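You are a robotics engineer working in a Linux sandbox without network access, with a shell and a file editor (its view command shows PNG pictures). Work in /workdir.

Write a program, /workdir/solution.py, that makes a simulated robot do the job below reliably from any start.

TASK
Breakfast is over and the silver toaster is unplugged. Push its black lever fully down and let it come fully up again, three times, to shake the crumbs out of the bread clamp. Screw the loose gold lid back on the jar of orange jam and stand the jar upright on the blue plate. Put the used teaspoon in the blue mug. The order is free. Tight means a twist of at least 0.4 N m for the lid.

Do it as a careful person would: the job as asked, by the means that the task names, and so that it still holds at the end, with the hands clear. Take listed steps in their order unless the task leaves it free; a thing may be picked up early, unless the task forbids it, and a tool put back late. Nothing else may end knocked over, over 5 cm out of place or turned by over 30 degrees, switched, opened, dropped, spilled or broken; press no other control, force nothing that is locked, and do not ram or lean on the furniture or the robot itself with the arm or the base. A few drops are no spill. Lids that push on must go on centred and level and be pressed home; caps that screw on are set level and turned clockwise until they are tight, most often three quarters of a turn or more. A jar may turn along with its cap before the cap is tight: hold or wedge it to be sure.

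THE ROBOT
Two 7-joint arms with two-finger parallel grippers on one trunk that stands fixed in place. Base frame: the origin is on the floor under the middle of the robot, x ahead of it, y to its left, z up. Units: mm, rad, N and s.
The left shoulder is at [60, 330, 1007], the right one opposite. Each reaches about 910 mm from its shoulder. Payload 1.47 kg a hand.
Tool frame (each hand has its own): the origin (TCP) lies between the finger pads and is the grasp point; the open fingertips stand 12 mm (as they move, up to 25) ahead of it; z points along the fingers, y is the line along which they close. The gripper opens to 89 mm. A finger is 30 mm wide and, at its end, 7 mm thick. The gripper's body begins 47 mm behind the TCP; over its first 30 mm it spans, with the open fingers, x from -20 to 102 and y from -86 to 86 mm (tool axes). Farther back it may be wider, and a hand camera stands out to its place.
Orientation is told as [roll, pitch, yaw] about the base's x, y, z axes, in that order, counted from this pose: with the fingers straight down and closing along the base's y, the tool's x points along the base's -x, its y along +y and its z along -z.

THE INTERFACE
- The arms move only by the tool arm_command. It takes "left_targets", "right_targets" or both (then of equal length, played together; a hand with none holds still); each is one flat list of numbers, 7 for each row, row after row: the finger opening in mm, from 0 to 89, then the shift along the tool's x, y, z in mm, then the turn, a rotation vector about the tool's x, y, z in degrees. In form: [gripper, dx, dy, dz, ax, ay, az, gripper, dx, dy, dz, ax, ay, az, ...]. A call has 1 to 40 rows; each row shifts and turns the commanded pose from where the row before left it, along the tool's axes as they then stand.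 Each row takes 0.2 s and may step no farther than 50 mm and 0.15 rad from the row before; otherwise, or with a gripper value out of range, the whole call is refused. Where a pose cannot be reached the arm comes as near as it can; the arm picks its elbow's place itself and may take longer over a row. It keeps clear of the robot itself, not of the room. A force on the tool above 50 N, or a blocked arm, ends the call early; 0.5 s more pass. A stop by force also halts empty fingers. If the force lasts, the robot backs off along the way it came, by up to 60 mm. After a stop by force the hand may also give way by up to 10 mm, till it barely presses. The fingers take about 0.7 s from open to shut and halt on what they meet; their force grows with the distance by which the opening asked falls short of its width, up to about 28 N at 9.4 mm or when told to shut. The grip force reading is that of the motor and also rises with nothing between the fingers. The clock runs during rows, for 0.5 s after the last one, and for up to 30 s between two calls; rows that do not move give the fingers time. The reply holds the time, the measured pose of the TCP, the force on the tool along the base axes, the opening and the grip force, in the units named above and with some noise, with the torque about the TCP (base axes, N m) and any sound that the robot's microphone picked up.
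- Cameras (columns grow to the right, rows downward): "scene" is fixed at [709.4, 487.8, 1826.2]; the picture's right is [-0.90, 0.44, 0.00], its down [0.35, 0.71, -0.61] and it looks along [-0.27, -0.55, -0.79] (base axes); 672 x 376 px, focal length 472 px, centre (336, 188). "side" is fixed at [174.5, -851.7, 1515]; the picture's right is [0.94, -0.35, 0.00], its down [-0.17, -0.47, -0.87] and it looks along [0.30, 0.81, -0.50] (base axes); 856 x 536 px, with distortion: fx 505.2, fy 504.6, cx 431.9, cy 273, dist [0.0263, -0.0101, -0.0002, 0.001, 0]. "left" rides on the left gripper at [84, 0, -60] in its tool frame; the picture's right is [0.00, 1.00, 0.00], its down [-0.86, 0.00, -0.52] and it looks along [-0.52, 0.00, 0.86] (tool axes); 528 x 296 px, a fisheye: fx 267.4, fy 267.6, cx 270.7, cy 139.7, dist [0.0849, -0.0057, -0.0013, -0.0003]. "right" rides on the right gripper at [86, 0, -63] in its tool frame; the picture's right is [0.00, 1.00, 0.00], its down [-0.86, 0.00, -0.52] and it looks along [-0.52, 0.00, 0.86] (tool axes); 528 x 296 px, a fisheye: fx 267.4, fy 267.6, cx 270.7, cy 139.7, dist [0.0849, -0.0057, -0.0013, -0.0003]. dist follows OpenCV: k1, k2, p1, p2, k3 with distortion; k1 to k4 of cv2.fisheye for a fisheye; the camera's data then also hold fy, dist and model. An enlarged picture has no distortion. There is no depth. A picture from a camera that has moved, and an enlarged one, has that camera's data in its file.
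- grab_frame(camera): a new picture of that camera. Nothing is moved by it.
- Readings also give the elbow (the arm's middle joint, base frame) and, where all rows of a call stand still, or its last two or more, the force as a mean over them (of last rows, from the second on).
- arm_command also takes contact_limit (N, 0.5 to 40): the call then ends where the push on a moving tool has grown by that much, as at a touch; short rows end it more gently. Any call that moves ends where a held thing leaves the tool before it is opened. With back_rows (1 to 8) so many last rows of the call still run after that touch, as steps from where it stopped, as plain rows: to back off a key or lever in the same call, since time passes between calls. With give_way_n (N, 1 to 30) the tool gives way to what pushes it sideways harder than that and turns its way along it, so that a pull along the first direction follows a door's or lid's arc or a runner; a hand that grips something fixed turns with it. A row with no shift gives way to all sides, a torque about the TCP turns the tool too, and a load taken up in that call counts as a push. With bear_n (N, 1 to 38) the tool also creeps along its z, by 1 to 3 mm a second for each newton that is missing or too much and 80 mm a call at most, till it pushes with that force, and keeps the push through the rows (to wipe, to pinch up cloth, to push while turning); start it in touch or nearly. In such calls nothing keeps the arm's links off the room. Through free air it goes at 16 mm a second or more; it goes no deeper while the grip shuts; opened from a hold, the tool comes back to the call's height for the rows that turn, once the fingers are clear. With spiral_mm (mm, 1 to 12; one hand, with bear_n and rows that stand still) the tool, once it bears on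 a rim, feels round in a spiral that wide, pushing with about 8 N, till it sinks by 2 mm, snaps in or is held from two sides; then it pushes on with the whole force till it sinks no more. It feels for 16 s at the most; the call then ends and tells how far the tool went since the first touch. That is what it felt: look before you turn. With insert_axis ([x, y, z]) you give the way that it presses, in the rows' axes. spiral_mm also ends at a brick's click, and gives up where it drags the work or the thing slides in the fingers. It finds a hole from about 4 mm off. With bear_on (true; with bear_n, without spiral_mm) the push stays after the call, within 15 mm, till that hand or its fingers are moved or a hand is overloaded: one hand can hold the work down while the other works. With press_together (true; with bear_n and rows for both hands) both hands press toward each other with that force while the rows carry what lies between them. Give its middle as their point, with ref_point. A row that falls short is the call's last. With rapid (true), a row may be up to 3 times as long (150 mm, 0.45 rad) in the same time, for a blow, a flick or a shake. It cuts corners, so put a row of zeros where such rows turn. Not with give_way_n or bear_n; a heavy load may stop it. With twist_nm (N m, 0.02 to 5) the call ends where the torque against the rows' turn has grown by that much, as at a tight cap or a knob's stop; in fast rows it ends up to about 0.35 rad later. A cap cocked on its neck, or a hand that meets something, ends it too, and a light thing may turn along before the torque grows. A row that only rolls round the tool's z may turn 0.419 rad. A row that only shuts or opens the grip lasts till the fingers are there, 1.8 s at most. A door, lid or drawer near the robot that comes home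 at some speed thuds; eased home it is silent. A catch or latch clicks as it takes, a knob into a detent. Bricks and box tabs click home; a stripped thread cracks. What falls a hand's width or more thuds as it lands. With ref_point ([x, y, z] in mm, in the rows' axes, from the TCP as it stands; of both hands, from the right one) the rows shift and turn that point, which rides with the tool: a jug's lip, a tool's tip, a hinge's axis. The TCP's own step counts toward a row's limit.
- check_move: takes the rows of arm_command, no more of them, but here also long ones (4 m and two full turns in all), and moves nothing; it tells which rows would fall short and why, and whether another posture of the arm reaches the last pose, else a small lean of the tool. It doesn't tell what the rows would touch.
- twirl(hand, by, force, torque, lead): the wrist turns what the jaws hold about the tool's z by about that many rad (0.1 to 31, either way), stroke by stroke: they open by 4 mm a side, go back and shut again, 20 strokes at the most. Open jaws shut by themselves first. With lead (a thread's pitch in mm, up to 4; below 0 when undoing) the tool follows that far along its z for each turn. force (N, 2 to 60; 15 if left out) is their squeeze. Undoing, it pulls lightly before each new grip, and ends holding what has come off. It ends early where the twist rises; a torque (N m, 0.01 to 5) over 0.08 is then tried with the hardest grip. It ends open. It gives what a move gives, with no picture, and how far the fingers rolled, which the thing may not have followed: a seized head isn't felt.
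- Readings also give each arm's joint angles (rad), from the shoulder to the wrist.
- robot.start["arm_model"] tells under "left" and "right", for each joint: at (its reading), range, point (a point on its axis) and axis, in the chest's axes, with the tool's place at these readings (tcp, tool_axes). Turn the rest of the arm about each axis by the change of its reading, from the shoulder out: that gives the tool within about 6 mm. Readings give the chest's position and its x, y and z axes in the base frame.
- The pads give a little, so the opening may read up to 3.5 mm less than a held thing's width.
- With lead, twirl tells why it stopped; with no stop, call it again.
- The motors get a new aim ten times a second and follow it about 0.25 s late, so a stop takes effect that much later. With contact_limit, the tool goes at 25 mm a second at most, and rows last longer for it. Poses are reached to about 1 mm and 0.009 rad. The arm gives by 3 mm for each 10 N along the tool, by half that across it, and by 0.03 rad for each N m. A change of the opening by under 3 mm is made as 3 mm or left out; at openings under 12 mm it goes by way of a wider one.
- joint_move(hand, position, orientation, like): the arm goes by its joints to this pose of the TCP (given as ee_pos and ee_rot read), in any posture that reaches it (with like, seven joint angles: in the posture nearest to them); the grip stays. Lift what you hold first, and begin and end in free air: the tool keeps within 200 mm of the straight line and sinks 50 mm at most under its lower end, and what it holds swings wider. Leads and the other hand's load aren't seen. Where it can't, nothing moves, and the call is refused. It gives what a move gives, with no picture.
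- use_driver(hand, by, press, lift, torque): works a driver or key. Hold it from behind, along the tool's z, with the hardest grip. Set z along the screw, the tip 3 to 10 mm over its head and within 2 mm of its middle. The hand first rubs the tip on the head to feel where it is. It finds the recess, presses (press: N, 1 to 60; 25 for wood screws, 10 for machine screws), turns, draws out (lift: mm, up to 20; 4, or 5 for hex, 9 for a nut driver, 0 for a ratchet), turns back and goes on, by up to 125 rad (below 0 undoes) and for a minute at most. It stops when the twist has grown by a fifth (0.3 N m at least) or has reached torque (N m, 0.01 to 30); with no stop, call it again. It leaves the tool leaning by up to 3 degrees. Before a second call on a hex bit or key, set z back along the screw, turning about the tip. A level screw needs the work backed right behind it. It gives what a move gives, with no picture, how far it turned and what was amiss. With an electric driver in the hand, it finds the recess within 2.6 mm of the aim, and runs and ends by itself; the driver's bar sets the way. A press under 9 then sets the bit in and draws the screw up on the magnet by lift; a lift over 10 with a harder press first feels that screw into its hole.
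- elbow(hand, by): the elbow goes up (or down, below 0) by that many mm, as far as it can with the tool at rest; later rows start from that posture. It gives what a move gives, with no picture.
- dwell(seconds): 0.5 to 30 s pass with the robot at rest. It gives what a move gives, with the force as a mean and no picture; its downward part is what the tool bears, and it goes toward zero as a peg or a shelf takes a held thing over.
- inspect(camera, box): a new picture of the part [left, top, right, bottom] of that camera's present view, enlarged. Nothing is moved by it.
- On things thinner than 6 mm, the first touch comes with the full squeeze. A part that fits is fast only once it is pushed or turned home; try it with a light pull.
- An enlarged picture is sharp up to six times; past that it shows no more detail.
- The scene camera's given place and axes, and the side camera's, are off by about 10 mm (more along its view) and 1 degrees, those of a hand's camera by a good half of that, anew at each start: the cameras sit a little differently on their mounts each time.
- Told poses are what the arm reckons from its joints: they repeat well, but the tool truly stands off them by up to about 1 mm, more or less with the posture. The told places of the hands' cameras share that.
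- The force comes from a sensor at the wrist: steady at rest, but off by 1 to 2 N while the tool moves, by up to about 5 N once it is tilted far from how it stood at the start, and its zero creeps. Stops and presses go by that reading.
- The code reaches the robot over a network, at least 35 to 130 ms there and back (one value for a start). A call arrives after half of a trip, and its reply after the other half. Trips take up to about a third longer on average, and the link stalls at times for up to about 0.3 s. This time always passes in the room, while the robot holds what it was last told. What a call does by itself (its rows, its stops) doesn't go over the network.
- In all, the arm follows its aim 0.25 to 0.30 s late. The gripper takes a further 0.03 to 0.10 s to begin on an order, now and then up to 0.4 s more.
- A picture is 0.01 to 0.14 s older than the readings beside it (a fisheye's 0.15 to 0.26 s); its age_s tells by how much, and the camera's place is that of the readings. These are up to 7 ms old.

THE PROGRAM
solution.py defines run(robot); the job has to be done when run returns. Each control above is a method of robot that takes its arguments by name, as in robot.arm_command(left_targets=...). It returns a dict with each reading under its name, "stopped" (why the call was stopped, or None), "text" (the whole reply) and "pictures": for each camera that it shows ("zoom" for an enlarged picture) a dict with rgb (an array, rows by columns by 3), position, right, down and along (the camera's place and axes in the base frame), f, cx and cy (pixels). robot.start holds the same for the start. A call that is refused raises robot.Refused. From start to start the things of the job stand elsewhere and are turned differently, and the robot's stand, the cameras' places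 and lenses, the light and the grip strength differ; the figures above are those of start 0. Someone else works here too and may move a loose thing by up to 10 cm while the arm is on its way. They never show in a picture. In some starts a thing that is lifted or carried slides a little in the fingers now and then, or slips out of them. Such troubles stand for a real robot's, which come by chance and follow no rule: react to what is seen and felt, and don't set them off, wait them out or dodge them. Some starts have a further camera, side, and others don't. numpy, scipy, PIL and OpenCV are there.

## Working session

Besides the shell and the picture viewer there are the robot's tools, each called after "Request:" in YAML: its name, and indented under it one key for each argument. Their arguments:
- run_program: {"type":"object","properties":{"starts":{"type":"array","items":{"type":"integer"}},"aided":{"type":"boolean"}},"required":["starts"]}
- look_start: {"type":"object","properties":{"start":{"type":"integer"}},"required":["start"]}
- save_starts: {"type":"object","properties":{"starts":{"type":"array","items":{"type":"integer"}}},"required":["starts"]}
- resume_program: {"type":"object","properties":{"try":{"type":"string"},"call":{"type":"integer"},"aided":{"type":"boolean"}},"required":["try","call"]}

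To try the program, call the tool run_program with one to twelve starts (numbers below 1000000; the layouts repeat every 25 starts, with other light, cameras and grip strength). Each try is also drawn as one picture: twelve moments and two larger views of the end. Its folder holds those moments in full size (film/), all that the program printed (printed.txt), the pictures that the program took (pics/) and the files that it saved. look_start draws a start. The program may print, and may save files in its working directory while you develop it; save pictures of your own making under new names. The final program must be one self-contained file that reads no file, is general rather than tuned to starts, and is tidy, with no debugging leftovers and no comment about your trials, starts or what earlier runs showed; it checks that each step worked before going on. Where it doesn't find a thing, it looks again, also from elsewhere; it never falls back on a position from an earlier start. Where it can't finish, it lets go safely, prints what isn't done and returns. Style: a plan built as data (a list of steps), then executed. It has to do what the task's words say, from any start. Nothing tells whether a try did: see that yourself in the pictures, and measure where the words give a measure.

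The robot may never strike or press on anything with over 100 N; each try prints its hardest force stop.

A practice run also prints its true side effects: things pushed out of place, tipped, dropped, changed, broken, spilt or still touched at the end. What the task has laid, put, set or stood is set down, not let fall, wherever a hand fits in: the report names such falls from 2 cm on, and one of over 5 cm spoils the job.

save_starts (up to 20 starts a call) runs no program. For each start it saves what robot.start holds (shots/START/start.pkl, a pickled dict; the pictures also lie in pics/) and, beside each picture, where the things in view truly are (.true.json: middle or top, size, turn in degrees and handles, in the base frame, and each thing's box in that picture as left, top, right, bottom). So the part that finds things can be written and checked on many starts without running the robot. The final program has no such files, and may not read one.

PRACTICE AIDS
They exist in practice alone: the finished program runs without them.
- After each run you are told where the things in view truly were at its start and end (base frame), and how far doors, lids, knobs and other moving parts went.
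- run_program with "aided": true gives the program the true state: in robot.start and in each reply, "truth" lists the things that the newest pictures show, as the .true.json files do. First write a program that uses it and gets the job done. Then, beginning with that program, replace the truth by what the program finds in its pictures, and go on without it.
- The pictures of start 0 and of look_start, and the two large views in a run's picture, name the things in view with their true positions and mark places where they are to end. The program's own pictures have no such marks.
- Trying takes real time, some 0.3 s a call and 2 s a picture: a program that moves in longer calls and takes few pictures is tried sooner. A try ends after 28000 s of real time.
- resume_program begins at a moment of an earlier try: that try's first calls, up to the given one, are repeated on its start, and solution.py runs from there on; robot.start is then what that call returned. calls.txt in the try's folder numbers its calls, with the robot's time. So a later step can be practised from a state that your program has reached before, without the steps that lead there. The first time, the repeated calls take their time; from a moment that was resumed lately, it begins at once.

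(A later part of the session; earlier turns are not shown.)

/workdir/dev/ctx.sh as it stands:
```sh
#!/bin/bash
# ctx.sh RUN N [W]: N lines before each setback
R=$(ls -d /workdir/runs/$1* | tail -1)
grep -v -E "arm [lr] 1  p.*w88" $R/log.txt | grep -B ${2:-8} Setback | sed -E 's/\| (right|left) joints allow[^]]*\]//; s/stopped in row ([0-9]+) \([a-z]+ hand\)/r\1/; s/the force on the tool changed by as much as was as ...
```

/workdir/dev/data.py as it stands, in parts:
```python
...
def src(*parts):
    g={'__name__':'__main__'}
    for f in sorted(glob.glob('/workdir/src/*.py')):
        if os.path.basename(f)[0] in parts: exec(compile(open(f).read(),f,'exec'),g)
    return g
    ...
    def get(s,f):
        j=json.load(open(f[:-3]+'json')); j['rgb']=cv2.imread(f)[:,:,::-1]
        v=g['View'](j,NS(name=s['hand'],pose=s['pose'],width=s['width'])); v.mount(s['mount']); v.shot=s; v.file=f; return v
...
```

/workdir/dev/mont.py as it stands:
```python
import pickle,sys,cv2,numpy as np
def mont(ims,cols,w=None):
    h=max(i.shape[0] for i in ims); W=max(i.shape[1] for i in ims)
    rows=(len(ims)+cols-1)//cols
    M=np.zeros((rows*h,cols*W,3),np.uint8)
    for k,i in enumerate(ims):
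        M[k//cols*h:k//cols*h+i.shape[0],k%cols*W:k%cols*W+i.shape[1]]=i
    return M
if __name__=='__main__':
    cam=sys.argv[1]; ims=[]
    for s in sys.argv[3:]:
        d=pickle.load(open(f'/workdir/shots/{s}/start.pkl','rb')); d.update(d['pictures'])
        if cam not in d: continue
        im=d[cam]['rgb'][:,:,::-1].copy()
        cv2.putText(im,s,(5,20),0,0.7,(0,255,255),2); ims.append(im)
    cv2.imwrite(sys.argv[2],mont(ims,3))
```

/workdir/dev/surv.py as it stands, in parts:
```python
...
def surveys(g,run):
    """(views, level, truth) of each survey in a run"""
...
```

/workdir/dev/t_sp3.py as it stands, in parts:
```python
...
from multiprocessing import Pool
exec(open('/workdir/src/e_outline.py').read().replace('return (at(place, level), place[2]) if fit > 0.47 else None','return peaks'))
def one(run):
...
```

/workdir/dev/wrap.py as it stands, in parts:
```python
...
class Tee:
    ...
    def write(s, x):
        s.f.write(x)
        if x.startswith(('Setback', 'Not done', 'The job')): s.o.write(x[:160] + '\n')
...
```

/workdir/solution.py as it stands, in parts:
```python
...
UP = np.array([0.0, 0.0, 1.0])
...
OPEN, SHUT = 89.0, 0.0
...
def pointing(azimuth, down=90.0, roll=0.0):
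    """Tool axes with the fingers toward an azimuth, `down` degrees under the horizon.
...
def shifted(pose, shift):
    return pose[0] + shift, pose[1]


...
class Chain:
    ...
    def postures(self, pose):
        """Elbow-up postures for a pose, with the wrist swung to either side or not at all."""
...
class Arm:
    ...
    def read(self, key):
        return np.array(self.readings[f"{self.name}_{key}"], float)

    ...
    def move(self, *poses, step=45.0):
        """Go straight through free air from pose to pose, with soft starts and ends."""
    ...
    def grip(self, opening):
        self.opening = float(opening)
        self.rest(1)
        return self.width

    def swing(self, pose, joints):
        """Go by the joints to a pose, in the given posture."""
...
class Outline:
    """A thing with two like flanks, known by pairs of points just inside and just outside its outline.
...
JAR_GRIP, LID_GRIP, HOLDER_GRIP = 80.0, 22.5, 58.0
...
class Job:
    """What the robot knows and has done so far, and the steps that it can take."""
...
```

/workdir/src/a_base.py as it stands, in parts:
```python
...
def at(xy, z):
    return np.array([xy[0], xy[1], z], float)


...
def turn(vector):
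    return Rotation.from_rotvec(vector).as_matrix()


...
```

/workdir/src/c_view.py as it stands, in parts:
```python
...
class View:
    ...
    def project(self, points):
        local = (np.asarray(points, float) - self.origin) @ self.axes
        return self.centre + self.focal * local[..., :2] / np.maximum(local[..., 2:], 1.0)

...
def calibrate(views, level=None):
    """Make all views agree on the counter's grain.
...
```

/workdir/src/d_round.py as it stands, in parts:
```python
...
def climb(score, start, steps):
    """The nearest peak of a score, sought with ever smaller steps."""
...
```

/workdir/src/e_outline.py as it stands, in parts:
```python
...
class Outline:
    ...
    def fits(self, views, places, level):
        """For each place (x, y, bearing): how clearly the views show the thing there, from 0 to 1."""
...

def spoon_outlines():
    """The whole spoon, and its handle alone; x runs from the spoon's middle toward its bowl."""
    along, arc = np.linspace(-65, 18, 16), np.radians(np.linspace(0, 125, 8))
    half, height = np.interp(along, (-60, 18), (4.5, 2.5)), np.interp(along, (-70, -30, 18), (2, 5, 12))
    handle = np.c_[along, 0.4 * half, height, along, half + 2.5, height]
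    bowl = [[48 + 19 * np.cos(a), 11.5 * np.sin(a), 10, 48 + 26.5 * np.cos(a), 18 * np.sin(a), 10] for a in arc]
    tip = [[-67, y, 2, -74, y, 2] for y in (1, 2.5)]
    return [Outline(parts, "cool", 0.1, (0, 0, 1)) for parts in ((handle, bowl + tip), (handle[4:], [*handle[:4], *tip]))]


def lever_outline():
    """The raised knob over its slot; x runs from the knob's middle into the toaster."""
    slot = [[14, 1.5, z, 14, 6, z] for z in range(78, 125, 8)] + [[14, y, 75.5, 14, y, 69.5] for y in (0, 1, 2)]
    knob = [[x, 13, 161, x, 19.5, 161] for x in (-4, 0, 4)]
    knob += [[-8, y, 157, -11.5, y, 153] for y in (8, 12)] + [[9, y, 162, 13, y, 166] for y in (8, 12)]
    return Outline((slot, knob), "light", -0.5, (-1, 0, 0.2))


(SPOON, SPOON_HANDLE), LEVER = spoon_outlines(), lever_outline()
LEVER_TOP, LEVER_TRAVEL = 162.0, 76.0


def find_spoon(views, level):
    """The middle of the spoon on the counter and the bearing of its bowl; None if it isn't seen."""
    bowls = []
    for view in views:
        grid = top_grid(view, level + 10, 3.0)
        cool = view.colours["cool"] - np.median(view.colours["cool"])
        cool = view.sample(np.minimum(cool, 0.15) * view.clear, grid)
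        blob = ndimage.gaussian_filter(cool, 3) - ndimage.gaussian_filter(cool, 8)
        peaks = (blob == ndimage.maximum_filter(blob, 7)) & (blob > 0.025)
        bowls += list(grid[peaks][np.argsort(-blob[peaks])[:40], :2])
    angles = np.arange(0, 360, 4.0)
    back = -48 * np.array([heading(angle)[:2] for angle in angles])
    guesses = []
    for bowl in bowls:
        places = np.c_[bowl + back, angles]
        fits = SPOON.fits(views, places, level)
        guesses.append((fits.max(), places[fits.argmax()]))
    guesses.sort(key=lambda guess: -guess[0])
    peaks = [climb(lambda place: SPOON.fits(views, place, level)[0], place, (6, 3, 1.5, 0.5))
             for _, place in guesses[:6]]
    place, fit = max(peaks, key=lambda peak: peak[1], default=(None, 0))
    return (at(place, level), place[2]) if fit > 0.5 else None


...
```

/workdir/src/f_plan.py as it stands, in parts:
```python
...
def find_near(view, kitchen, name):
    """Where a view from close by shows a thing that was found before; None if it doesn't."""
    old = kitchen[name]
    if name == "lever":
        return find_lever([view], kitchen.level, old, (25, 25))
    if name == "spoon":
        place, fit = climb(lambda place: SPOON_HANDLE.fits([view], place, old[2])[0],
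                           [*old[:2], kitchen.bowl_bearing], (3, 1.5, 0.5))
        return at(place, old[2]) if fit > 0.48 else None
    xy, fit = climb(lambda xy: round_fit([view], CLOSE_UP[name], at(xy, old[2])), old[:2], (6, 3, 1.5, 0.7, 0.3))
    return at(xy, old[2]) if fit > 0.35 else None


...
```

```bash
cd /workdir; dev/ctx.sh 026_start55 10 170 | head -40; grep -n "inspect" runs/026_start55/log.txt | tail -12; cat dev/sh.py; cat dev/surv.py; cat dev/data.py
```

```text
== near spoon [413.1,-62.5,914.1] err [2.1,0.5]
#337 601s arm r 14 {'contact_limit': 4} p[400.6,-86.1,944.6] F[-0.5,-1.3,-0.2] T[0.21,-0.07,0.01] w33.6  
#338 602s arm r 1  p[400.8,-86.4,948.0] F[-0.3,-1.1,-0.3] T[0.19,-0.06,0.01] w33.6  
#339 603s arm r 1  p[400.8,-86.4,947.9] F[-0.3,-1.1,-0.3] T[0.19,-0.04,0.01] w21.6  
#340 605s arm r 7 {'contact_limit': 3} p[400.6,-86.6,943.2] F[-0.5,-1.0,0.4] T[0.16,-0.03,0.01] w21.6 STOP r6: touch
#341 605s arm r 1  p[400.5,-86.5,944.1] F[-0.3,-0.9,-0.2] T[0.16,-0.04,0.01] w21.6  
#342 606s arm r 1  p[400.5,-86.5,944.1] F[-0.2,-0.9,-0.3] T[0.16,-0.03,0.01] w8.0  
#343 607s arm r 2  p[400.5,-86.7,964.1] F[-0.4,-1.1,-0.7] T[0.19,-0.05,0.0] w8.0  
#344 609s arm r 7  p[400.4,-86.8,1084.0] F[-0.2,-1.3,-0.9] T[0.23,-0.04,0.01] w8.0  
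#345 611s arm r 10  p[501.0,-128.0,1084.5] F[-0.2,-0.8,-0.3] T[0.17,-0.03,0.01] w0.0 STOP r6: the held thing left the tool
Setback: the right arm was stopped: r6: the held thing left the tool
--
#380 665s joi l 0  p[530.2,71.3,1260.0] F[-0.1,0.6,0.6] T[-0.06,0.05,-0.07] w88.8  
#382 inspect left
#383 669s joi l 0  p[299.9,430.8,1279.8] F[-0.7,0.5,0.4] T[-0.06,-0.09,-0.02] w88.8  
== SURVEY level 914.1 bowl 0 handle 78
==     plate [508.2,464.1,914.1] err [-0.8,-1.9]
==     mug [733.7,-250.2,914.1] err [0.7,-0.2]
==     lever [762.4,119.4,1076.1] err [0.4,-0.6]
==     jar [506.9,465.6,920.1] err [-3.1,-0.4]
==     lid [506.9,465.6,1012.1] err [-3.1,-0.4]
== STEP lay the teaspoon where a hand can take it
Setback: the spoon was not found
--
#414 728s joi l 0  p[580.3,-18.5,1230.4] F[0.1,0.7,0.3] T[-0.07,0.04,-0.07] w88.8  
#416 inspect left
#417 732s joi l 0  p[299.6,430.3,1280.2] F[-0.5,0.0,1.0] T[0.0,-0.05,0.0] w88.8  
== SURVEY level 914.1 bowl 0 handle 84
==     plate [507.9,464.1,914.1] err [-1.1,-1.9]
==     mug [733.9,-251.1,914.1] err [0.9,-1.1]
==     lever [763.4,120.0,1076.1] err [1.4,0.0]
==     jar [508.9,464.1,920.1] err [-1.1,-1.9]
==     lid [508.9,464.1,1012.1] err [-1.1,-1.9]
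== STEP lay the teaspoon where a hand can take it
Setback: the spoon was not found
--
#448 790s joi l 0  p[520.5,120.0,1239.7] F[0.0,0.8,0.2] T[-0.09,0.03,-0.09] w88.8  
#450 inspect left
#451 795s joi l 0  p[300.0,429.9,1280.2] F[-0.3,0.2,0.0] T[-0.04,-0.03,-0.01] w88.8  
== SURVEY level 914.1 bowl 0 handle 84
576:#481 inspect left
579:#484 inspect left
593:#490 inspect right
596:#493 inspect right
599:#496 inspect right
602:#499 inspect right
605:#502 inspect right
609:#506 inspect left
612:#509 inspect left
615:#512 inspect left
618:#515 inspect left
621:#518 inspect left
from data import *
g=src(*'abc'); ims=[]; sc=float(os.environ.get('SC',0.7))
for a in sys.argv[2:]:
    run,ns=a.split(':'); L=looks(g,run)
    for n in ns.split(','):
        for k in ([k for k in L if int(n.split('-')[0])<=k<=int(n.split('-')[1])] if '-' in n else [int(n)]):
            im=cv2.resize(L[k]().rgb[:,:,::-1],None,fx=sc,fy=sc,interpolation=cv2.INTER_AREA); cv2.putText(im,f'{run} #{k}',(3,14),0,0.5,(0,255,255),1); ims.append(im)
cv2.imwrite('/workdir/dev/m.png',mont(ims,int(sys.argv[1])))
from data import *
import re
def surveys(g,run):
    """(views, level, truth) of each survey in a run"""
    r=sorted(glob.glob(f'/workdir/runs/{run}*'))[-1]; L=looks(g,run); out=[]; cur=[]; 
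    lines=open(r+'/log.txt').read().split('\n')
    for i,l in enumerate(lines):
        m=re.match(r'#(\d+) inspect',l)
        if m and not lines[i+1].startswith('== near') and not lines[i+1].startswith('== inplace'): cur.append(int(m[1]))
        if l.startswith('== SURVEY') and cur: out.append(cur); cur=[]
    return L,out
import sys,pickle,glob,os,time,numpy as np,cv2
sys.path.insert(0,'/workdir/dev')
from mont import mont
np.set_printoptions(suppress=True,precision=2,linewidth=200)
def src(*parts):
    g={'__name__':'__main__'}
    for f in sorted(glob.glob('/workdir/src/*.py')):
        if os.path.basename(f)[0] in parts: exec(compile(open(f).read(),f,'exec'),g)
    return g
RUNS=sorted(glob.glob('/workdir/runs/009_*')+glob.glob('/workdir/runs/010_*'))
def shots(r): 
    d=pickle.load(open(r+'/shots.pkl','rb')); return {s['hand'][0]+s['name']:s for s in d['shots']},d['start']
def views(g,r,fix=False):
    S,st=shots(r); m,z=pickle.load(open(r+'/cal.pkl','rb')); V={}
    for k,s in S.items():
        if k.endswith('_raw'): continue
        v=mk(g,s); v.mount(m[s['hand']]); v.shot=s; v.name=k; V[k]=v
    T=list(S.values())[-1]['truth']
    return V,z,T
def ctr(t): return np.array(t.get('centre',t.get('top')))

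from types import SimpleNamespace as NS
def mk(g,s): return g['View'](s['pic'],NS(name=s['hand'],pose=s['pose'],width=s['width']))

import json
def looks(g,run):
    r=sorted(glob.glob(f'/workdir/runs/{run}*'))[-1]; S=pickle.load(open(r+'/shots.pkl','rb')); F=sorted(glob.glob(r+'/pics/*_zoom.png'),key=lambda f:int(os.path.basename(f).split('_')[0]))
    assert len(S)==len(F),(len(S),len(F))
    def get(s,f):
        j=json.load(open(f[:-3]+'json')); j['rgb']=cv2.imread(f)[:,:,::-1]
        v=g['View'](j,NS(name=s['hand'],pose=s['pose'],width=s['width'])); v.mount(s['mount']); v.shot=s; v.file=f; return v
    return {s['n']:(lambda s=s,f=f:get(s,f)) for s,f in zip(S,F)}
```

View /workdir/runs/026_start55/film.png

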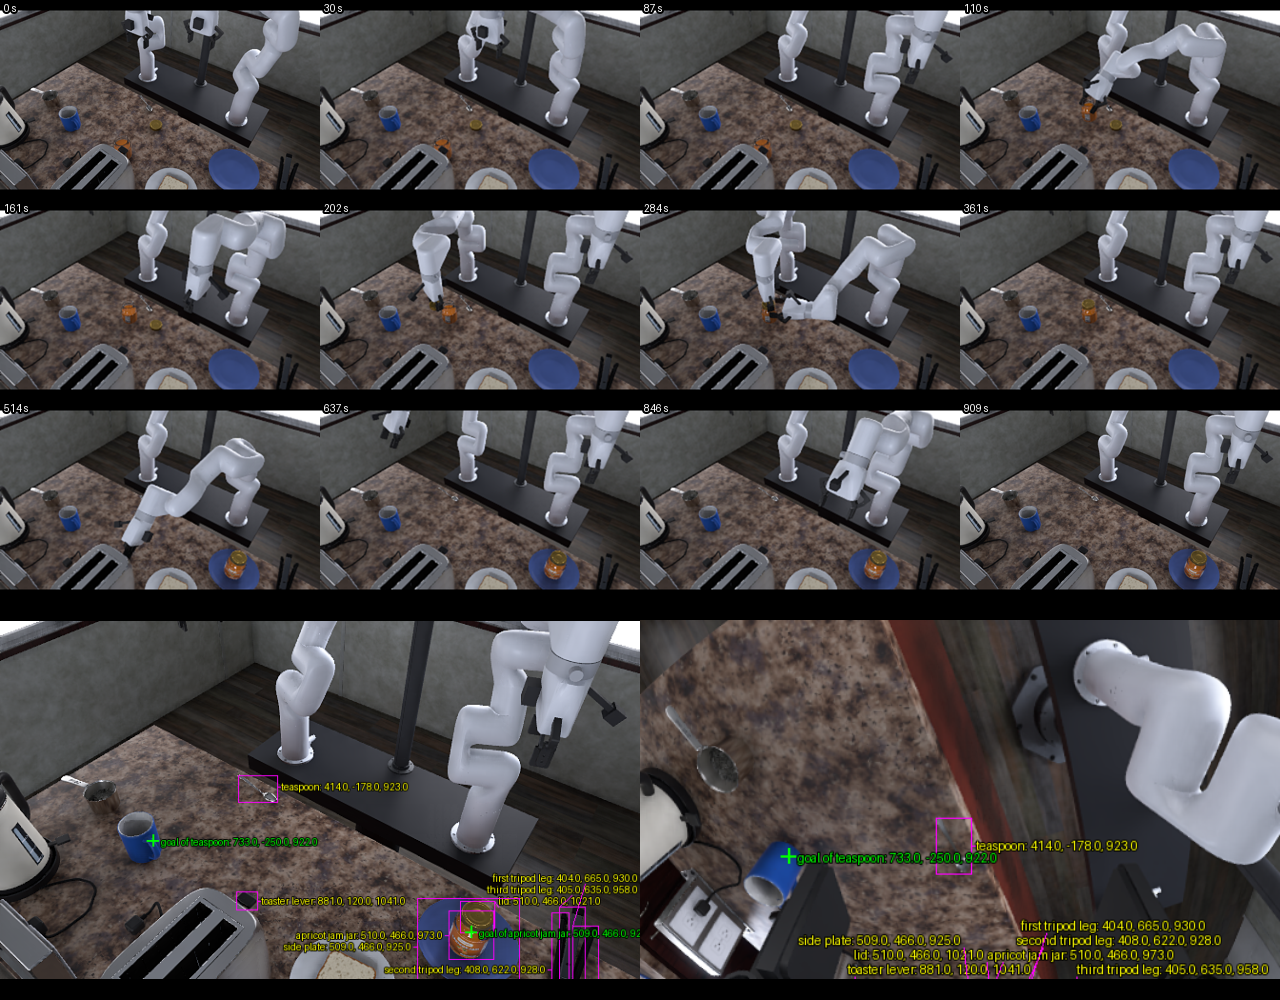

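```bash
cd /workdir/dev; cat > t_sp55.py <<'EOF'
from surv import *
g=src(*'abcde'); globals().update({k:v for k,v in g.items() if k!='__name__'})
L,S=surveys(g,'026_start55'); ims=[]
for ns in S[-5:]:
    V=[L[n]() for n in ns]; m,z,b=calibrate(V,914.1)
    t=V[-1].shot['truth']['teaspoon']; 
    p,f=climb(lambda p:SPOON.fits(V,p,z)[0],[*t['centre'][:2],t['yaw']],(3,1.5,.5))
    print(ns[0],p,round(f,2),[round(SPOON.fits([v],p,z)[0],2) for v in V], 'handle',SPOON_HANDLE.fits(V,p,z))
    if len(ims)<8:
      for v in V:
        c=v.project(np.array(t['centre'],float)).astype(int)
        if 40<c[0]<v.rgb.shape[1]-40 and 40<c[1]<v.rgb.shape[0]-40:
            im=cv2.getRectSubPix(v.rgb[:,:,::-1].copy(),(200,200),(float(c[0]),float(c[1]))); ims.append(cv2.resize(im,None,fx=1.6,fy=1.6))
print(t)
cv2.imwrite('m.png',mont(ims[:8],4))
EOF
python t_sp55.py
```

```text
354 [ 415.5 -184.5   87. ] 0.42 [np.float64(0.24), np.float64(0.04), np.float64(0.46), np.float64(0.2), np.float64(0.48), np.float64(0.0), np.float64(0.0), np.float64(0.0), np.float64(0.0), np.float64(0.0)] handle [0.24]
388 [ 415.  -179.5   91.5] 0.44 [np.float64(0.57), np.float64(0.45), np.float64(0.0), np.float64(0.0), np.float64(0.0), np.float64(0.54), np.float64(0.0), np.float64(0.0), np.float64(0.0), np.float64(0.0)] handle [0.41]
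422 [ 415.5 -186.5   88. ] 0.4 [np.float64(0.29), np.float64(0.0), np.float64(0.45), np.float64(0.0), np.float64(0.33), np.float64(0.0), np.float64(0.0), np.float64(0.0), np.float64(0.0), np.float64(0.0)] handle [0.2]
456 [ 415.  -184.5   90.5] 0.39 [np.float64(0.6), np.float64(0.52), np.float64(0.16), np.float64(0.0), np.float64(0.16), np.float64(0.26), np.float64(0.0), np.float64(0.0), np.float64(0.0), np.float64(0.0)] handle [0.26]
490 [ 415.5 -185.    87.5] 0.41 [np.float64(0.27), np.float64(0.0), np.float64(0.48), np.float64(0.19), np.float64(0.44), np.float64(0.0), np.float64(0.0), np.float64(0.0), np.float64(0.0), np.float64(0.0)] handle [0.26]
{'name': 'teaspoon', 'centre': [414.0, -178.0, 923.0], 'size': [140.0, 29.0, 14.0], 'yaw': 89.0, 'tilt': 176, 'foot_top_z': [912.0, 934.0], 'handles': [[414.0, -198.0, 924.0]]}
```

View /workdir/dev/m.png

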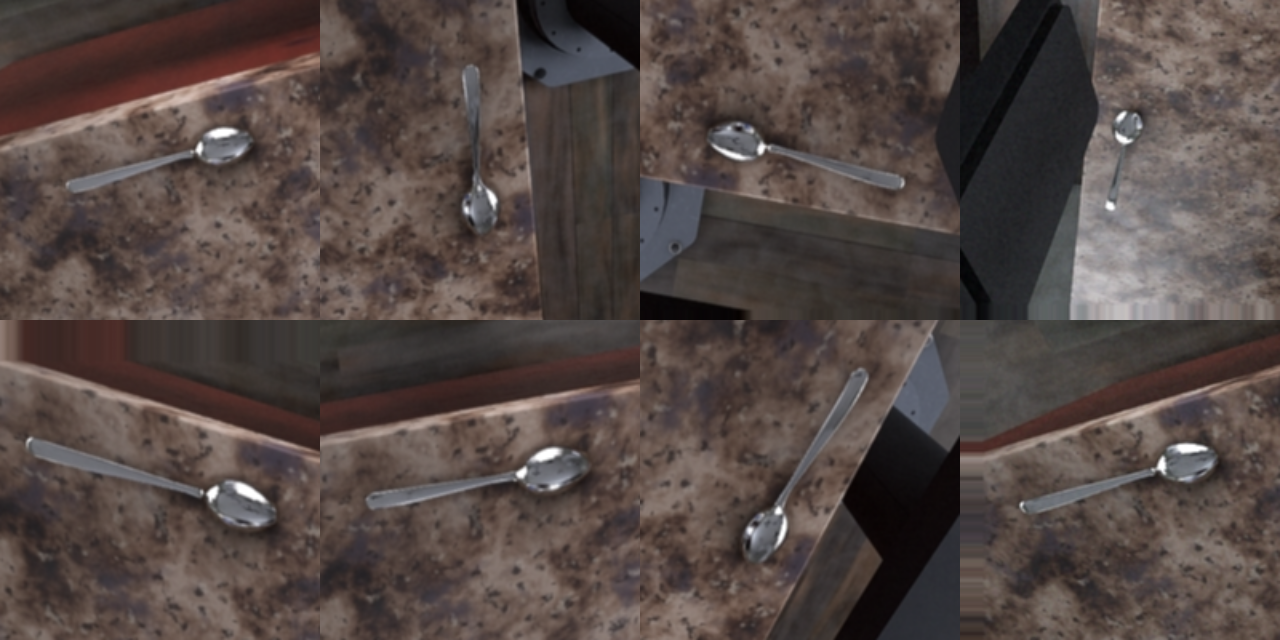

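```bash
cd /workdir/dev; cat > t_sp55b.py <<'EOF'
from surv import *
g=src(*'abcde'); globals().update({k:v for k,v in g.items() if k!='__name__'})
L,S=surveys(g,'026_start55'); VS=[]
for ns in S[-5:]:
    V=[L[n]() for n in ns]; m,z,b=calibrate(V,914.1); VS.append([v for v in V if SPOON.fits([v],[415,-180,89],z)[0]>0.05])
def model(h):
    along, arc = np.linspace(-65, 18, 16), np.radians(np.linspace(0, 125, 8))
    half, height = np.interp(along, (-60, 18), (4.5, 2.5)), np.interp(along, (-70, -30, 18), h[:3])
    handle = np.c_[along, 0.4 * half, height, along, half + 2.5, height]
    bowl = [[48 + 19 * np.cos(a), 11.5 * np.sin(a), h[3]+h[4]*np.cos(a), 48 + 26.5 * np.cos(a), 18 * np.sin(a), h[3]+h[4]*np.cos(a)] for a in arc]
    tip = [[-67, y, h[0], -74, y, h[0]] for y in (1, 2.5)]
    return Outline((handle, bowl + tip), "cool", 0.1, (0, 0, 1))
def sc(p):
    M=model(p[3:]); return np.mean([M.fits(V,p[:3],914.1)[0] for V in VS])
for h0 in ([12,9,2,4,0],[16,10,4,3,0],[8,8,8,3,0]):
    p,f=climb(sc,[414,-178,89,*h0],(2,1,.5)); print(p,f)
EOF
python t_sp55b.py; cd ..; sed -n 38,46p runs/022_start63/calls.txt; cat > dev/exp63.py <<'EOF'

def run(robot):
    job = Job(robot); arm = job.arms[1]; readings = arm.readings
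    def show(tag):
        readings.update(robot.grab_frame(camera='scene'))
        t = {x['name']: x for x in readings.get('truth', [])}
        j = t.get('lid')
        print(tag, round(readings['t'], 1), arm.pos, arm.read('force'), arm.width, j and (j['centre'], j.get('tilt')))
    grasp = np.array([500., 20, 914.7 + LID_GRIP]), pointing(40)
    top = shifted(grasp, 240 * UP)
    arm.swing(top, next(arm.chain.postures(top)))
    try:
        for i in range(3):
            arm.move(grasp); job.grasp(arm, 'lid'); show('grasp')
            arm.move(shifted(grasp, 130 * UP), step=30); show('up')
            arm.move(shifted(grasp, [120, 0, 130]), shifted(grasp, [0, 0, 130]), grasp, step=30); show('back')
            arm.grip(OPEN); arm.move(shifted(grasp, 60 * UP))
    except Failed as e:
        print(e)
    arm.grip(OPEN); arm.move(top); show('end')
EOF
cat src/*.py dev/exp63.py > solution.py
```

```text
[ 415.  -181.    89.    16.    13.5    1.     0.     0. ] 0.7443445707447635
[ 415.  -181.    89.    16.    13.5    1.     0.     0. ] 0.7443445707447635
[ 415.  -181.    89.    16.    13.5    1.     0.     0. ] 0.7443445707447635
38 70.8 s arm_command
39 73.1 s arm_command
40 75.6 s joint_move
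41 77.0 s arm_command
42 77.7 s arm_command
43 88.4 s arm_command
44 91.0 s joint_move
45 92.3 s arm_command
46 93.1 s arm_command
```

Request:
resume_program:
  try: "022_start63"
  call: 41
  aided: true

```text
start 63: the program ran to its end; ended at 91 s after 11 calls; force stops 0; side effects: none; picture: runs/027_start63/film.png
truly, at the start (base frame, mm): toaster lever middle [881.0, 70.0, 1041.0], slid to -0.0 (shut 0.0, open 76.0); apricot jam jar middle [723.0, -160.0, 966.0], turned -8.0 degrees; side plate top [486.0, 401.0, 921.0], turned -96.0 degrees; teaspoon middle [563.0, -323.0, 922.0], turned 89.0 degrees; mug blue top [473.0, -173.0, 922.0], turned 87.0 degrees; mug middle [474.0, -155.0, 962.0], turned 87.0 degrees; lid middle [500.0, 20.0, 922.0], turned -90.0 degrees; side plate middle [486.0, 401.0, 925.0], turned -96.0 degrees
truly, at the end (base frame, mm): toaster lever middle [881.0, 70.0, 1041.0], slid to -0.0 (shut 0.0, open 76.0); apricot jam jar middle [723.0, -160.0, 966.0], turned -8.0 degrees; side plate top [486.0, 401.0, 921.0], turned -96.0 degrees; teaspoon middle [563.0, -323.0, 922.0], turned 89.0 degrees; mug blue top [473.0, -173.0, 922.0], turned 87.0 degrees; lid middle [593.0, 11.0, 922.0], turned -90.0 degrees; mug middle [474.0, -155.0, 962.0], turned 87.0 degrees; toaster browning dial middle [772.0, 40.0, 953.0], turned to 100.0 degrees (shut 0.0, open 250.0); toaster cancel button middle [775.0, 100.0, 953.0], slid to -0.0 (shut 0.0, open 2.0); third tripod leg middle [405.0, 585.0, 958.0], turned to 2.7 degrees (shut 0.0, open 52.0); second tripod leg middle [408.0, 572.0, 928.0], turned to 2.2 degrees (shut 0.0, open 52.0); side plate middle [486.0, 401.0, 925.0], turned -96.0 degrees; first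 tripod leg middle [404.0, 615.0, 930.0], turned to 7.7 degrees (shut 0.0, open 52.0); slice of bread middle [733.0, 264.0, 928.0]; side plate middle [734.0, 265.0, 925.0], turned -90.0 degrees
truly, parts that move: toaster lever slides from 0 (shut) to 76 (open) mm: -0 at the start, -0 to -0 on the way, -0 at the end; third tripod leg turns from 0 (shut) to 52 (open) degrees: 2.7 at the start, 2.7 to 2.7 on the way, 2.7 at the end; second tripod leg turns from 0 (shut) to 52 (open) degrees: 2.2 at the start, 2.2 to 2.2 on the way, 2.2 at the end; first tripod leg turns from 0 (shut) to 52 (open) degrees: 7.7 at the start, 7.7 to 7.7 on the way, 7.7 at the end; kettle lid turns from 0 (shut) to 82 (open) degrees: -0 at the start, -0 to -0 on the way, -0 at the end; kettle switch turns from 0 (shut) to 14 (open) degrees: 0 at the start, 0 to 0 on the way, 0 at the end; toaster browning dial turns from 0 (shut) to 250 (open) degrees: 100 at the start, 100 to 100 on the way, 100 at the end; toaster cancel button slides from 0 (shut) to 2 (open) mm: -0 at the start, -0 to -0 on the way, -0 at the end
grasp 82.9 [500.1  19.9 936.7] [0.  0.3 0.1] 60.3 ([500.0, 20.0, 923.0], 1)
up 85.0 [ 499.9   19.8 1067.1] [-0.4  0.5  0. ] 60.3 ([500.0, 20.0, 1053.0], 1)
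the right arm fell short
end 90.5 [ 500.3   20.6 1176.2] [ 0.   0.5 -0.2] 88.7 ([593.0, 11.0, 922.0], 0)
```

```bash
cd /workdir; sed -i 's/shifted(grasp, \[120, 0, 130\])/shifted(grasp, [20, -90, 130]), shifted(grasp, [-60, 50, 130])/' dev/exp63.py; cat src/*.py dev/exp63.py > solution.py
```

```text
(no output)
```

Request:
resume_program:
  try: "022_start63"
  call: 41
  aided: true

```text
start 63: the program ran to its end; ended at 127 s after 40 calls; force stops 0; side effects: none; picture: runs/028_start63/film.png
truly, at the start (base frame, mm): toaster lever middle [881.0, 70.0, 1041.0], slid to -0.0 (shut 0.0, open 76.0); apricot jam jar middle [723.0, -160.0, 966.0], turned -8.0 degrees; side plate top [486.0, 401.0, 921.0], turned -96.0 degrees; teaspoon middle [563.0, -323.0, 922.0], turned 89.0 degrees; mug blue top [473.0, -173.0, 922.0], turned 87.0 degrees; mug middle [474.0, -155.0, 962.0], turned 87.0 degrees; lid middle [500.0, 20.0, 922.0], turned -90.0 degrees; side plate middle [486.0, 401.0, 925.0], turned -96.0 degrees
truly, at the end (base frame, mm): toaster lever middle [881.0, 70.0, 1041.0], slid to -0.0 (shut 0.0, open 76.0); apricot jam jar middle [723.0, -160.0, 966.0], turned -8.0 degrees; side plate top [486.0, 401.0, 921.0], turned -96.0 degrees; teaspoon middle [563.0, -323.0, 922.0], turned 89.0 degrees; lid middle [497.0, 18.0, 922.0], turned -89.0 degrees; mug middle [474.0, -155.0, 962.0], turned 87.0 degrees; toaster browning dial middle [772.0, 40.0, 953.0], turned to 100.0 degrees (shut 0.0, open 250.0); toaster cancel button middle [775.0, 100.0, 953.0], slid to -0.0 (shut 0.0, open 2.0); third tripod leg middle [405.0, 585.0, 958.0], turned to 2.7 degrees (shut 0.0, open 52.0); second tripod leg middle [408.0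, 572.0, 928.0], turned to 2.2 degrees (shut 0.0, open 52.0); side plate middle [486.0, 401.0, 925.0], turned -96.0 degrees; first tripod leg middle [404.0, 615.0, 930.0], turned to 7.7 degrees (shut 0.0, open 52.0); slice of bread middle [733.0, 264.0, 928.0]; side plate middle [734.0, 265.0, 925.0], turned -90.0 degrees
truly, parts that move: toaster lever slides from 0 (shut) to 76 (open) mm: -0 at the start, -0 to -0 on the way, -0 at the end; third tripod leg turns from 0 (shut) to 52 (open) degrees: 2.7 at the start, 2.7 to 2.7 on the way, 2.7 at the end; second tripod leg turns from 0 (shut) to 52 (open) degrees: 2.2 at the start, 2.2 to 2.2 on the way, 2.2 at the end; first tripod leg turns from 0 (shut) to 52 (open) degrees: 7.7 at the start, 7.7 to 7.7 on the way, 7.7 at the end; toaster browning dial turns from 0 (shut) to 250 (open) degrees: 100 at the start, 100 to 100 on the way, 100 at the end; toaster cancel button slides from 0 (shut) to 2 (open) mm: -0 at the start, -0 to -0 on the way, -0 at the end
grasp 83.1 [500.   19.9 937.1] [-0.1  0.3  0.1] 60.3 ([500.0, 20.0, 923.0], 1)
up 85.1 [ 499.8   20.2 1067.5] [-0.1  0.4 -0.1] 60.3 ([500.0, 20.0, 1053.0], 1)
back 92.6 [499.9  20.3 937. ] [0.  0.4 0. ] 60.3 ([500.0, 20.0, 928.0], 2)
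grasp 97.3 [499.8  20.2 937.2] [-0.2  0.3  0. ] 60.3 ([499.0, 19.0, 923.0], 1)
up 99.3 [ 499.8   19.9 1067.1] [-0.1  0.4  0. ] 60.3 ([499.0, 19.0, 1052.0], 1)
back 106.8 [499.8  20.7 937.5] [0.  0.4 0. ] 60.3 ([499.0, 20.0, 923.0], 1)
grasp 111.5 [499.5  20.7 937.4] [-0.1  0.4  0. ] 60.3 ([499.0, 20.0, 923.0], 1)
up 113.6 [ 499.8   20.7 1067.3] [-0.1  0.4 -0.1] 60.3 ([497.0, 18.0, 1049.0], 4)
back 121.1 [500.3  21.2 939.4] [-1.1 -0.4  3.9] 60.3 ([497.0, 18.0, 922.0], 0)
end 126.6 [ 500.    20.8 1177.8] [0.  0.2 0.1] 88.7 ([497.0, 18.0, 922.0], 0)
```

```bash
cd /workdir; python - <<'EOF'
def sub(path, a, b):
    s=open(path).read(); assert s.count(a)==1,(path,a,s.count(a)); open(path,'w').write(s.replace(a,b))
sub('src/e_outline.py','''def spoon_outlines():
    """The whole spoon, and its handle alone; x runs from the spoon's middle toward its bowl."""
    along, arc = np.linspace(-65, 18, 16), np.radians(np.linspace(0, 125, 8))
    half, height = np.interp(along, (-60, 18), (4.5, 2.5)), np.interp(along, (-70, -30, 18), (2, 5, 12))
    handle = np.c_[along, 0.4 * half, height, along, half + 2.5, height]
    bowl = [[48 + 19 * np.cos(a), 11.5 * np.sin(a), 10, 48 + 26.5 * np.cos(a), 18 * np.sin(a), 10] for a in arc]
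    tip = [[-67, y, 2, -74, y, 2] for y in (1, 2.5)]
    return [Outline(parts, "cool", 0.1, (0, 0, 1)) for parts in ((handle, bowl + tip), (handle[4:], [*handle[:4], *tip]))]
''','''def spoon_outlines(end, middle, neck, rim):
    """The whole spoon and its handle alone, with its parts at these heights; x runs toward its bowl."""
    along, arc = np.linspace(-65, 18, 16), np.radians(np.linspace(0, 125, 8))
    half, height = np.interp(along, (-60, 18), (4.5, 2.5)), np.interp(along, (-70, -30, 18), (end, middle, neck))
    handle = np.c_[along, 0.4 * half, height, along, half + 2.5, height]
    bowl = [[48 + 19 * np.cos(a), 11.5 * np.sin(a), rim, 48 + 26.5 * np.cos(a), 18 * np.sin(a), rim] for a in arc]
    tip = [[-67, y, end, -74, y, end] for y in (1, 2.5)]
    return {"whole": Outline((handle, bowl + tip), "cool", 0.1, (0, 0, 1)),
            "handle": Outline((handle[4:], [*handle[:4], *tip]), "cool", 0.1, (0, 0, 1))}
''')
sub('src/e_outline.py','''(SPOON, SPOON_HANDLE), LEVER = spoon_outlines(), lever_outline()
LEVER_TOP, LEVER_TRAVEL = 162.0, 76.0
''','''SPOON = {"face up": spoon_outlines(2, 5, 12, 10), "face down": spoon_outlines(16, 12.5, 1.5, 1)}
LEVER, LEVER_TOP, LEVER_TRAVEL = lever_outline(), 162.0, 76.0


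def spoon_fits(part, views, places, level):
    """For each place: how clearly the views show that part of the spoon there, either side up."""
    return np.max([outlines[part].fits(views, places, level) for outlines in SPOON.values()], axis=0)
''')
sub('src/e_outline.py','fits = SPOON.fits(views, places, level)','fits = spoon_fits("whole", views, places, level)')
sub('src/e_outline.py','lambda place: SPOON.fits(views, place, level)[0]','lambda place: spoon_fits("whole", views, place, level)[0]')
sub('src/f_plan.py','SPOON_HANDLE.fits([view], place, old[2])[0]','spoon_fits("handle", [view], place, old[2])[0]')
EOF
cd dev; cat t_sp2.py; cat t_sp3.py
```

```text
from data import *
g=src(*'abcde'); globals().update({k:v for k,v in g.items() if k!='__name__'})
import re
rng=np.random.default_rng(0); T=[];F=[]
for r in sorted(glob.glob('../runs/01[3-9]_*')+glob.glob('../runs/0[2-9]?_*')):
    run=os.path.basename(r); log=open(r+'/log.txt').read(); ns=[int(x) for x in re.findall(r'#(\d+) inspect \w+\n== near spoon',log)]
    S=pickle.load(open(r+'/shots.pkl','rb')); Fs=sorted(glob.glob(r+'/pics/*_zoom.png'),key=lambda f:int(os.path.basename(f).split('_')[0]))
    if len(S)!=len(Fs): continue
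    for s,f in zip(S,Fs):
        if s['n'] not in ns: continue
        j=json.load(open(f[:-3]+'json')); j['rgb']=cv2.imread(f)[:,:,::-1]
        v=View(j,NS(name=s['hand'],pose=s['pose'],width=s['width'])); v.mount(s['mount'])
        t=s['truth']['teaspoon']; lev,P,bb=s['kitchen']; old=P['spoon']
        sc=lambda p:SPOON_HANDLE.fits([v],p,lev)[0]
        pl,fit=climb(sc,[*old[:2],bb],(3,1.5,.5)); moved=gap(old,t['centre'])>15
        e=pl[:2]-t['centre'][:2]; a=heading(t['yaw'])[:2]
        (F if moved else T).append((fit,run,s['n'],round(e@a,1),round(e@[-a[1],a[0]],1),round(wrap(pl[2]-t['yaw']),1)))
        for _ in range(10):
            d=heading(rng.uniform(0,360))[:2]*rng.uniform(40,90); st=[*(t['centre'][:2]+d),t['yaw']+rng.uniform(-10,10)]
            pl,fit=climb(sc,st,(3,1.5,.5))
            if gap(pl,st)<15: F.append((fit,run,s['n'],'rnd'))
print(len(T),sorted(T)[:6]); print('worst along',sorted(T,key=lambda t:-abs(t[3]))[:3]); print('worst across',sorted(T,key=lambda t:-abs(t[4]))[:3]); print(len(F),sorted(F,key=lambda f:-f[0])[:6])
from surv import *
g=src(*'abcde'); globals().update({k:v for k,v in g.items() if k!='__name__'})
from multiprocessing import Pool
exec(open('/workdir/src/e_outline.py').read().replace('return (at(place, level), place[2]) if fit > 0.47 else None','return peaks'))
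def one(run):
    L,SV=surveys(g,run); o=run
    for ns in (SV[1],SV[-2],SV[-1]):
        V=[L[n]() for n in ns]; m,lev,_=calibrate(V,914.5); t=V[-1].shot['truth']['teaspoon']
        pk=find_spoon(V,lev); on=t['centre'][2]<930
        tr=[f for p,f in pk if on and gap(p,t['centre'])<10]; fa=[(f,p) for p,f in pk if not(on and gap(p,t['centre'])<10)]
        o+=f" | true {max(tr,default=-1) if on else 9:.2f} false {max(fa,key=lambda x:x[0],default=(0,np.zeros(3)))[0]:.2f}"
    return o
if __name__=='__main__':
    for o in Pool(2).imap(one,[os.path.basename(r) for p in sys.argv[1:] for r in sorted(glob.glob(f'../runs/{p}*'))]): print(o,flush=True)
```

```bash
cd /workdir/dev; sed -i 's/SPOON_HANDLE.fits(\[v\],p,lev)/spoon_fits("handle",[v],p,lev)/' t_sp2.py; sed -i 's/if fit > 0.47 else None/if fit > 0.5 else None/' t_sp3.py; python t_sp2.py; timeout 540 python t_sp3.py 026 022 017
```

```text
026_start17 | true 0.67 false 0.30 | true 0.67 false 0.29 | true 9.00 false 0.36
026_start23 | true 0.79 false 0.00 | true 0.80 false 0.00 | true 9.00 false 0.41
026_start55 | true 0.71 false 0.00 | true 0.74 false 0.00 | true 0.73 false 0.42
026_start63 | true 0.68 false 0.34 | true 0.68 false 0.41 | true 9.00 false 0.42
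026_start69 | true 0.74 false 0.00 | true 0.79 false 0.00 | true 9.00 false 0.40
026_start88 | true 0.69 false 0.00 | true 0.69 false 0.42 | true 9.00 false 0.43
026_start97 | true 0.78 false 0.00 | true 0.79 false 0.00 | true 9.00 false 0.43
026_start99 | true 0.78 false 0.00 | true 0.79 false 0.00 | true 9.00 false 0.25
022_start63 | true 0.73 false 0.35 | true 0.72 false 0.00 | true 9.00 false 0.37
022_start67 | true 0.62 false 0.36 | true 0.62 false 0.39 | true 9.00 false 0.41
022_start68 | true 0.76 false 0.00 | true 0.77 false 0.36 | true 9.00 false 0.29
022_start72 | true 0.73 false 0.00 | true 0.75 false 0.00 | true 9.00 false 0.36
022_start74 | true 0.78 false 0.00 | true 0.79 false 0.00 | true 9.00 false 0.27
022_start77 | true 0.77 false 0.00 | true 0.75 false 0.00 | true 9.00 false 0.27
017_start14 | true 0.81 false 0.00 | true 0.76 false 0.00 | true 9.00 false 0.28
017_start15 | true 0.80 false 0.00 | true 0.81 false 0.00 | true 9.00 false 0.41
017_start17 | true 0.67 false 0.32 | true 0.67 false 0.32 | true 9.00 false 0.40
017_start18 | true 0.74 false 0.00 | true 0.71 false 0.33 | true 0.75 false 0.00
017_start19 | true 0.76 false 0.00 | true 0.80 false 0.00 | true 9.00 false 0.36
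017_start20 | true 0.77 false 0.00 | true 0.77 false 0.00 | true 9.00 false 0.39
017_start21 | true 0.74 false 0.00 | true 0.76 false 0.00 | true 9.00 false 0.27
017_start22 | true 0.76 false 0.00 | true 0.78 false 0.00 | true 9.00 false 0.39
017_start23 | true 0.79 false 0.00 | true 0.76 false 0.39 | true 9.00 false 0.46
017_start24 | true 0.76 false 0.00 | true 0.77 false 0.00 | true 9.00 false 0.28Traceback (most recent call last):
  File "/workdir/dev/t_sp2.py", line 6, in <module>
    run=os.path.basename(r); log=open(r+'/log.txt').read(); ns=[int(x) for x in re.findall(r'#(\d+) inspect \w+\n== near spoon',log)]
                                 ~~~~^^^^^^^^^^^^^^
FileNotFoundError: [Errno 2] No such file or directory: '../runs/023_start63/log.txt'
```

```bash
cd /workdir/dev; sed -i 's|    run=os.path.basename(r); log|    if not os.path.exists(r+"/log.txt"): continue\n    run=os.path.basename(r); log|' t_sp2.py; python t_sp2.py; cat > t_sp4.py <<'EOF'
from surv import *
g=src(*'abcde'); globals().update({k:v for k,v in g.items() if k!='__name__'})
exec(open('/workdir/src/e_outline.py').read().replace('return (at(place, level), place[2]) if fit > 0.5 else None','return peaks'))
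ims=[]
for run in sys.argv[1:]:
    L,SV=surveys(g,run); V=[L[n]() for n in SV[-1]]; m,lev,_=calibrate(V,914.5)
    p,f=max(find_spoon(V,lev),key=lambda x:x[1]); per=[spoon_fits('whole',[v],p,lev)[0] for v in V]
    print(run,p,round(f,2),np.round(per,2),{k:round(o['whole'].fits(V,p,lev)[0],2) for k,o in SPOON.items()})
    v=V[int(np.argmax(per))]; im=v.rgb[:,:,::-1].copy()
    pts=SPOON['face up']['whole'].probes@turn(np.radians(p[2])*UP).T+at(p,lev)
    for q in v.project(pts)[len(pts)//2:]: cv2.circle(im,tuple(int(x) for x in q),1,(0,255,0),-1)
    c=v.project(at(p,lev)); ims.append(cv2.getRectSubPix(im,(300,300),(float(c[0]),float(c[1]))))
cv2.imwrite('m.png',mont(ims,4))
EOF
python t_sp4.py 017_start23 026_start97 026_start88 026_start63 026_start23 022_start67 017_start15 026_start69
```

```text
157 [(np.float64(0.0), '018_start42', 150, np.float64(1.5), np.float64(0.4), np.float64(1.0)), (np.float64(0.0), '018_start43', 160, np.float64(-4.3), np.float64(0.4), np.float64(-0.5)), (np.float64(0.07630718165430529), '018_start42', 226, np.float64(0.2), np.float64(0.3), np.float64(1.5)), (np.float64(0.4233206321618992), '018_start43', 202, np.float64(17.8), np.float64(-2.7), np.float64(-1.5)), (np.float64(0.4764708132946542), '018_start42', 105, np.float64(-2.4), np.float64(-1.7), np.float64(-3.5)), (np.float64(0.5392269904796894), '018_start43', 157, np.float64(-4.3), np.float64(0.4), np.float64(0.0))]
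worst along [(np.float64(0.4233206321618992), '018_start43', 202, np.float64(17.8), np.float64(-2.7), np.float64(-1.5)), (np.float64(0.6787413817185621), '017_start15', 343, np.float64(-11.1), np.float64(0.4), np.float64(0.0)), (np.float64(0.7100062186901386), '016_start11', 275, np.float64(-7.9), np.float64(1.5), np.float64(1.0))]
worst across [(np.float64(0.4233206321618992), '018_start43', 202, np.float64(17.8), np.float64(-2.7), np.float64(-1.5)), (np.float64(0.7107570538154014), '017_start20', 402, np.float64(1.2), np.float64(2.6), np.float64(2.0)), (np.float64(0.7173611109073346), '017_start20', 399, np.float64(0.7), np.float64(2.0), np.float64(2.0))]
1617 [(np.float64(0.4174119234085083), '018_start43', 243, 'rnd'), (np.float64(0.41148575452657843), '017_start20', 399, 'rnd'), (np.float64(0.40418015076563907), '015_start8', 331, 'rnd'), (np.float64(0.40331794665409965), '017_start22', 330, 'rnd'), (np.float64(0.3900735653363741), '017_start23', 387, 'rnd'), (np.float64(0.3883740535149207), '015_start9', 326, 'rnd')]
017_start23 [431.32 584.77 184.5 ] 0.46 [0.   0.   0.   0.   0.   0.   0.46 0.   0.   0.  ] {'face up': np.float64(0.0), 'face down': np.float64(0.46)}
026_start97 [429.59 583.34 192.5 ] 0.43 [0.   0.   0.   0.   0.   0.   0.43 0.   0.   0.  ] {'face up': np.float64(0.43), 'face down': np.float64(0.09)}
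026_start88 [430.48 583.56 186.5 ] 0.43 [0.   0.   0.   0.   0.   0.   0.43 0.   0.   0.  ] {'face up': np.float64(0.09), 'face down': np.float64(0.43)}
026_start63 [440.6  583.09 198.  ] 0.42 [0.   0.   0.   0.   0.   0.   0.42 0.   0.   0.  ] {'face up': np.float64(0.42), 'face down': np.float64(0.08)}
026_start23 [431.31 586.29 192.  ] 0.41 [0.   0.   0.   0.   0.   0.   0.41 0.   0.   0.  ] {'face up': np.float64(0.41), 'face down': np.float64(0.11)}
022_start67 [432.44 584.58 187.  ] 0.41 [0.   0.   0.   0.   0.   0.   0.41 0.   0.   0.  ] {'face up': np.float64(0.17), 'face down': np.float64(0.41)}
017_start15 [432.52 583.89 184.  ] 0.41 [0.   0.   0.   0.   0.   0.   0.41 0.   0.   0.  ] {'face up': np.float64(0.0), 'face down': np.float64(0.41)}
026_start69 [431.66 583.08 186.5 ] 0.4 [0.  0.  0.  0.  0.  0.  0.4 0.  0.  0. ] {'face up': np.float64(0.06), 'face down': np.float64(0.4)}
```

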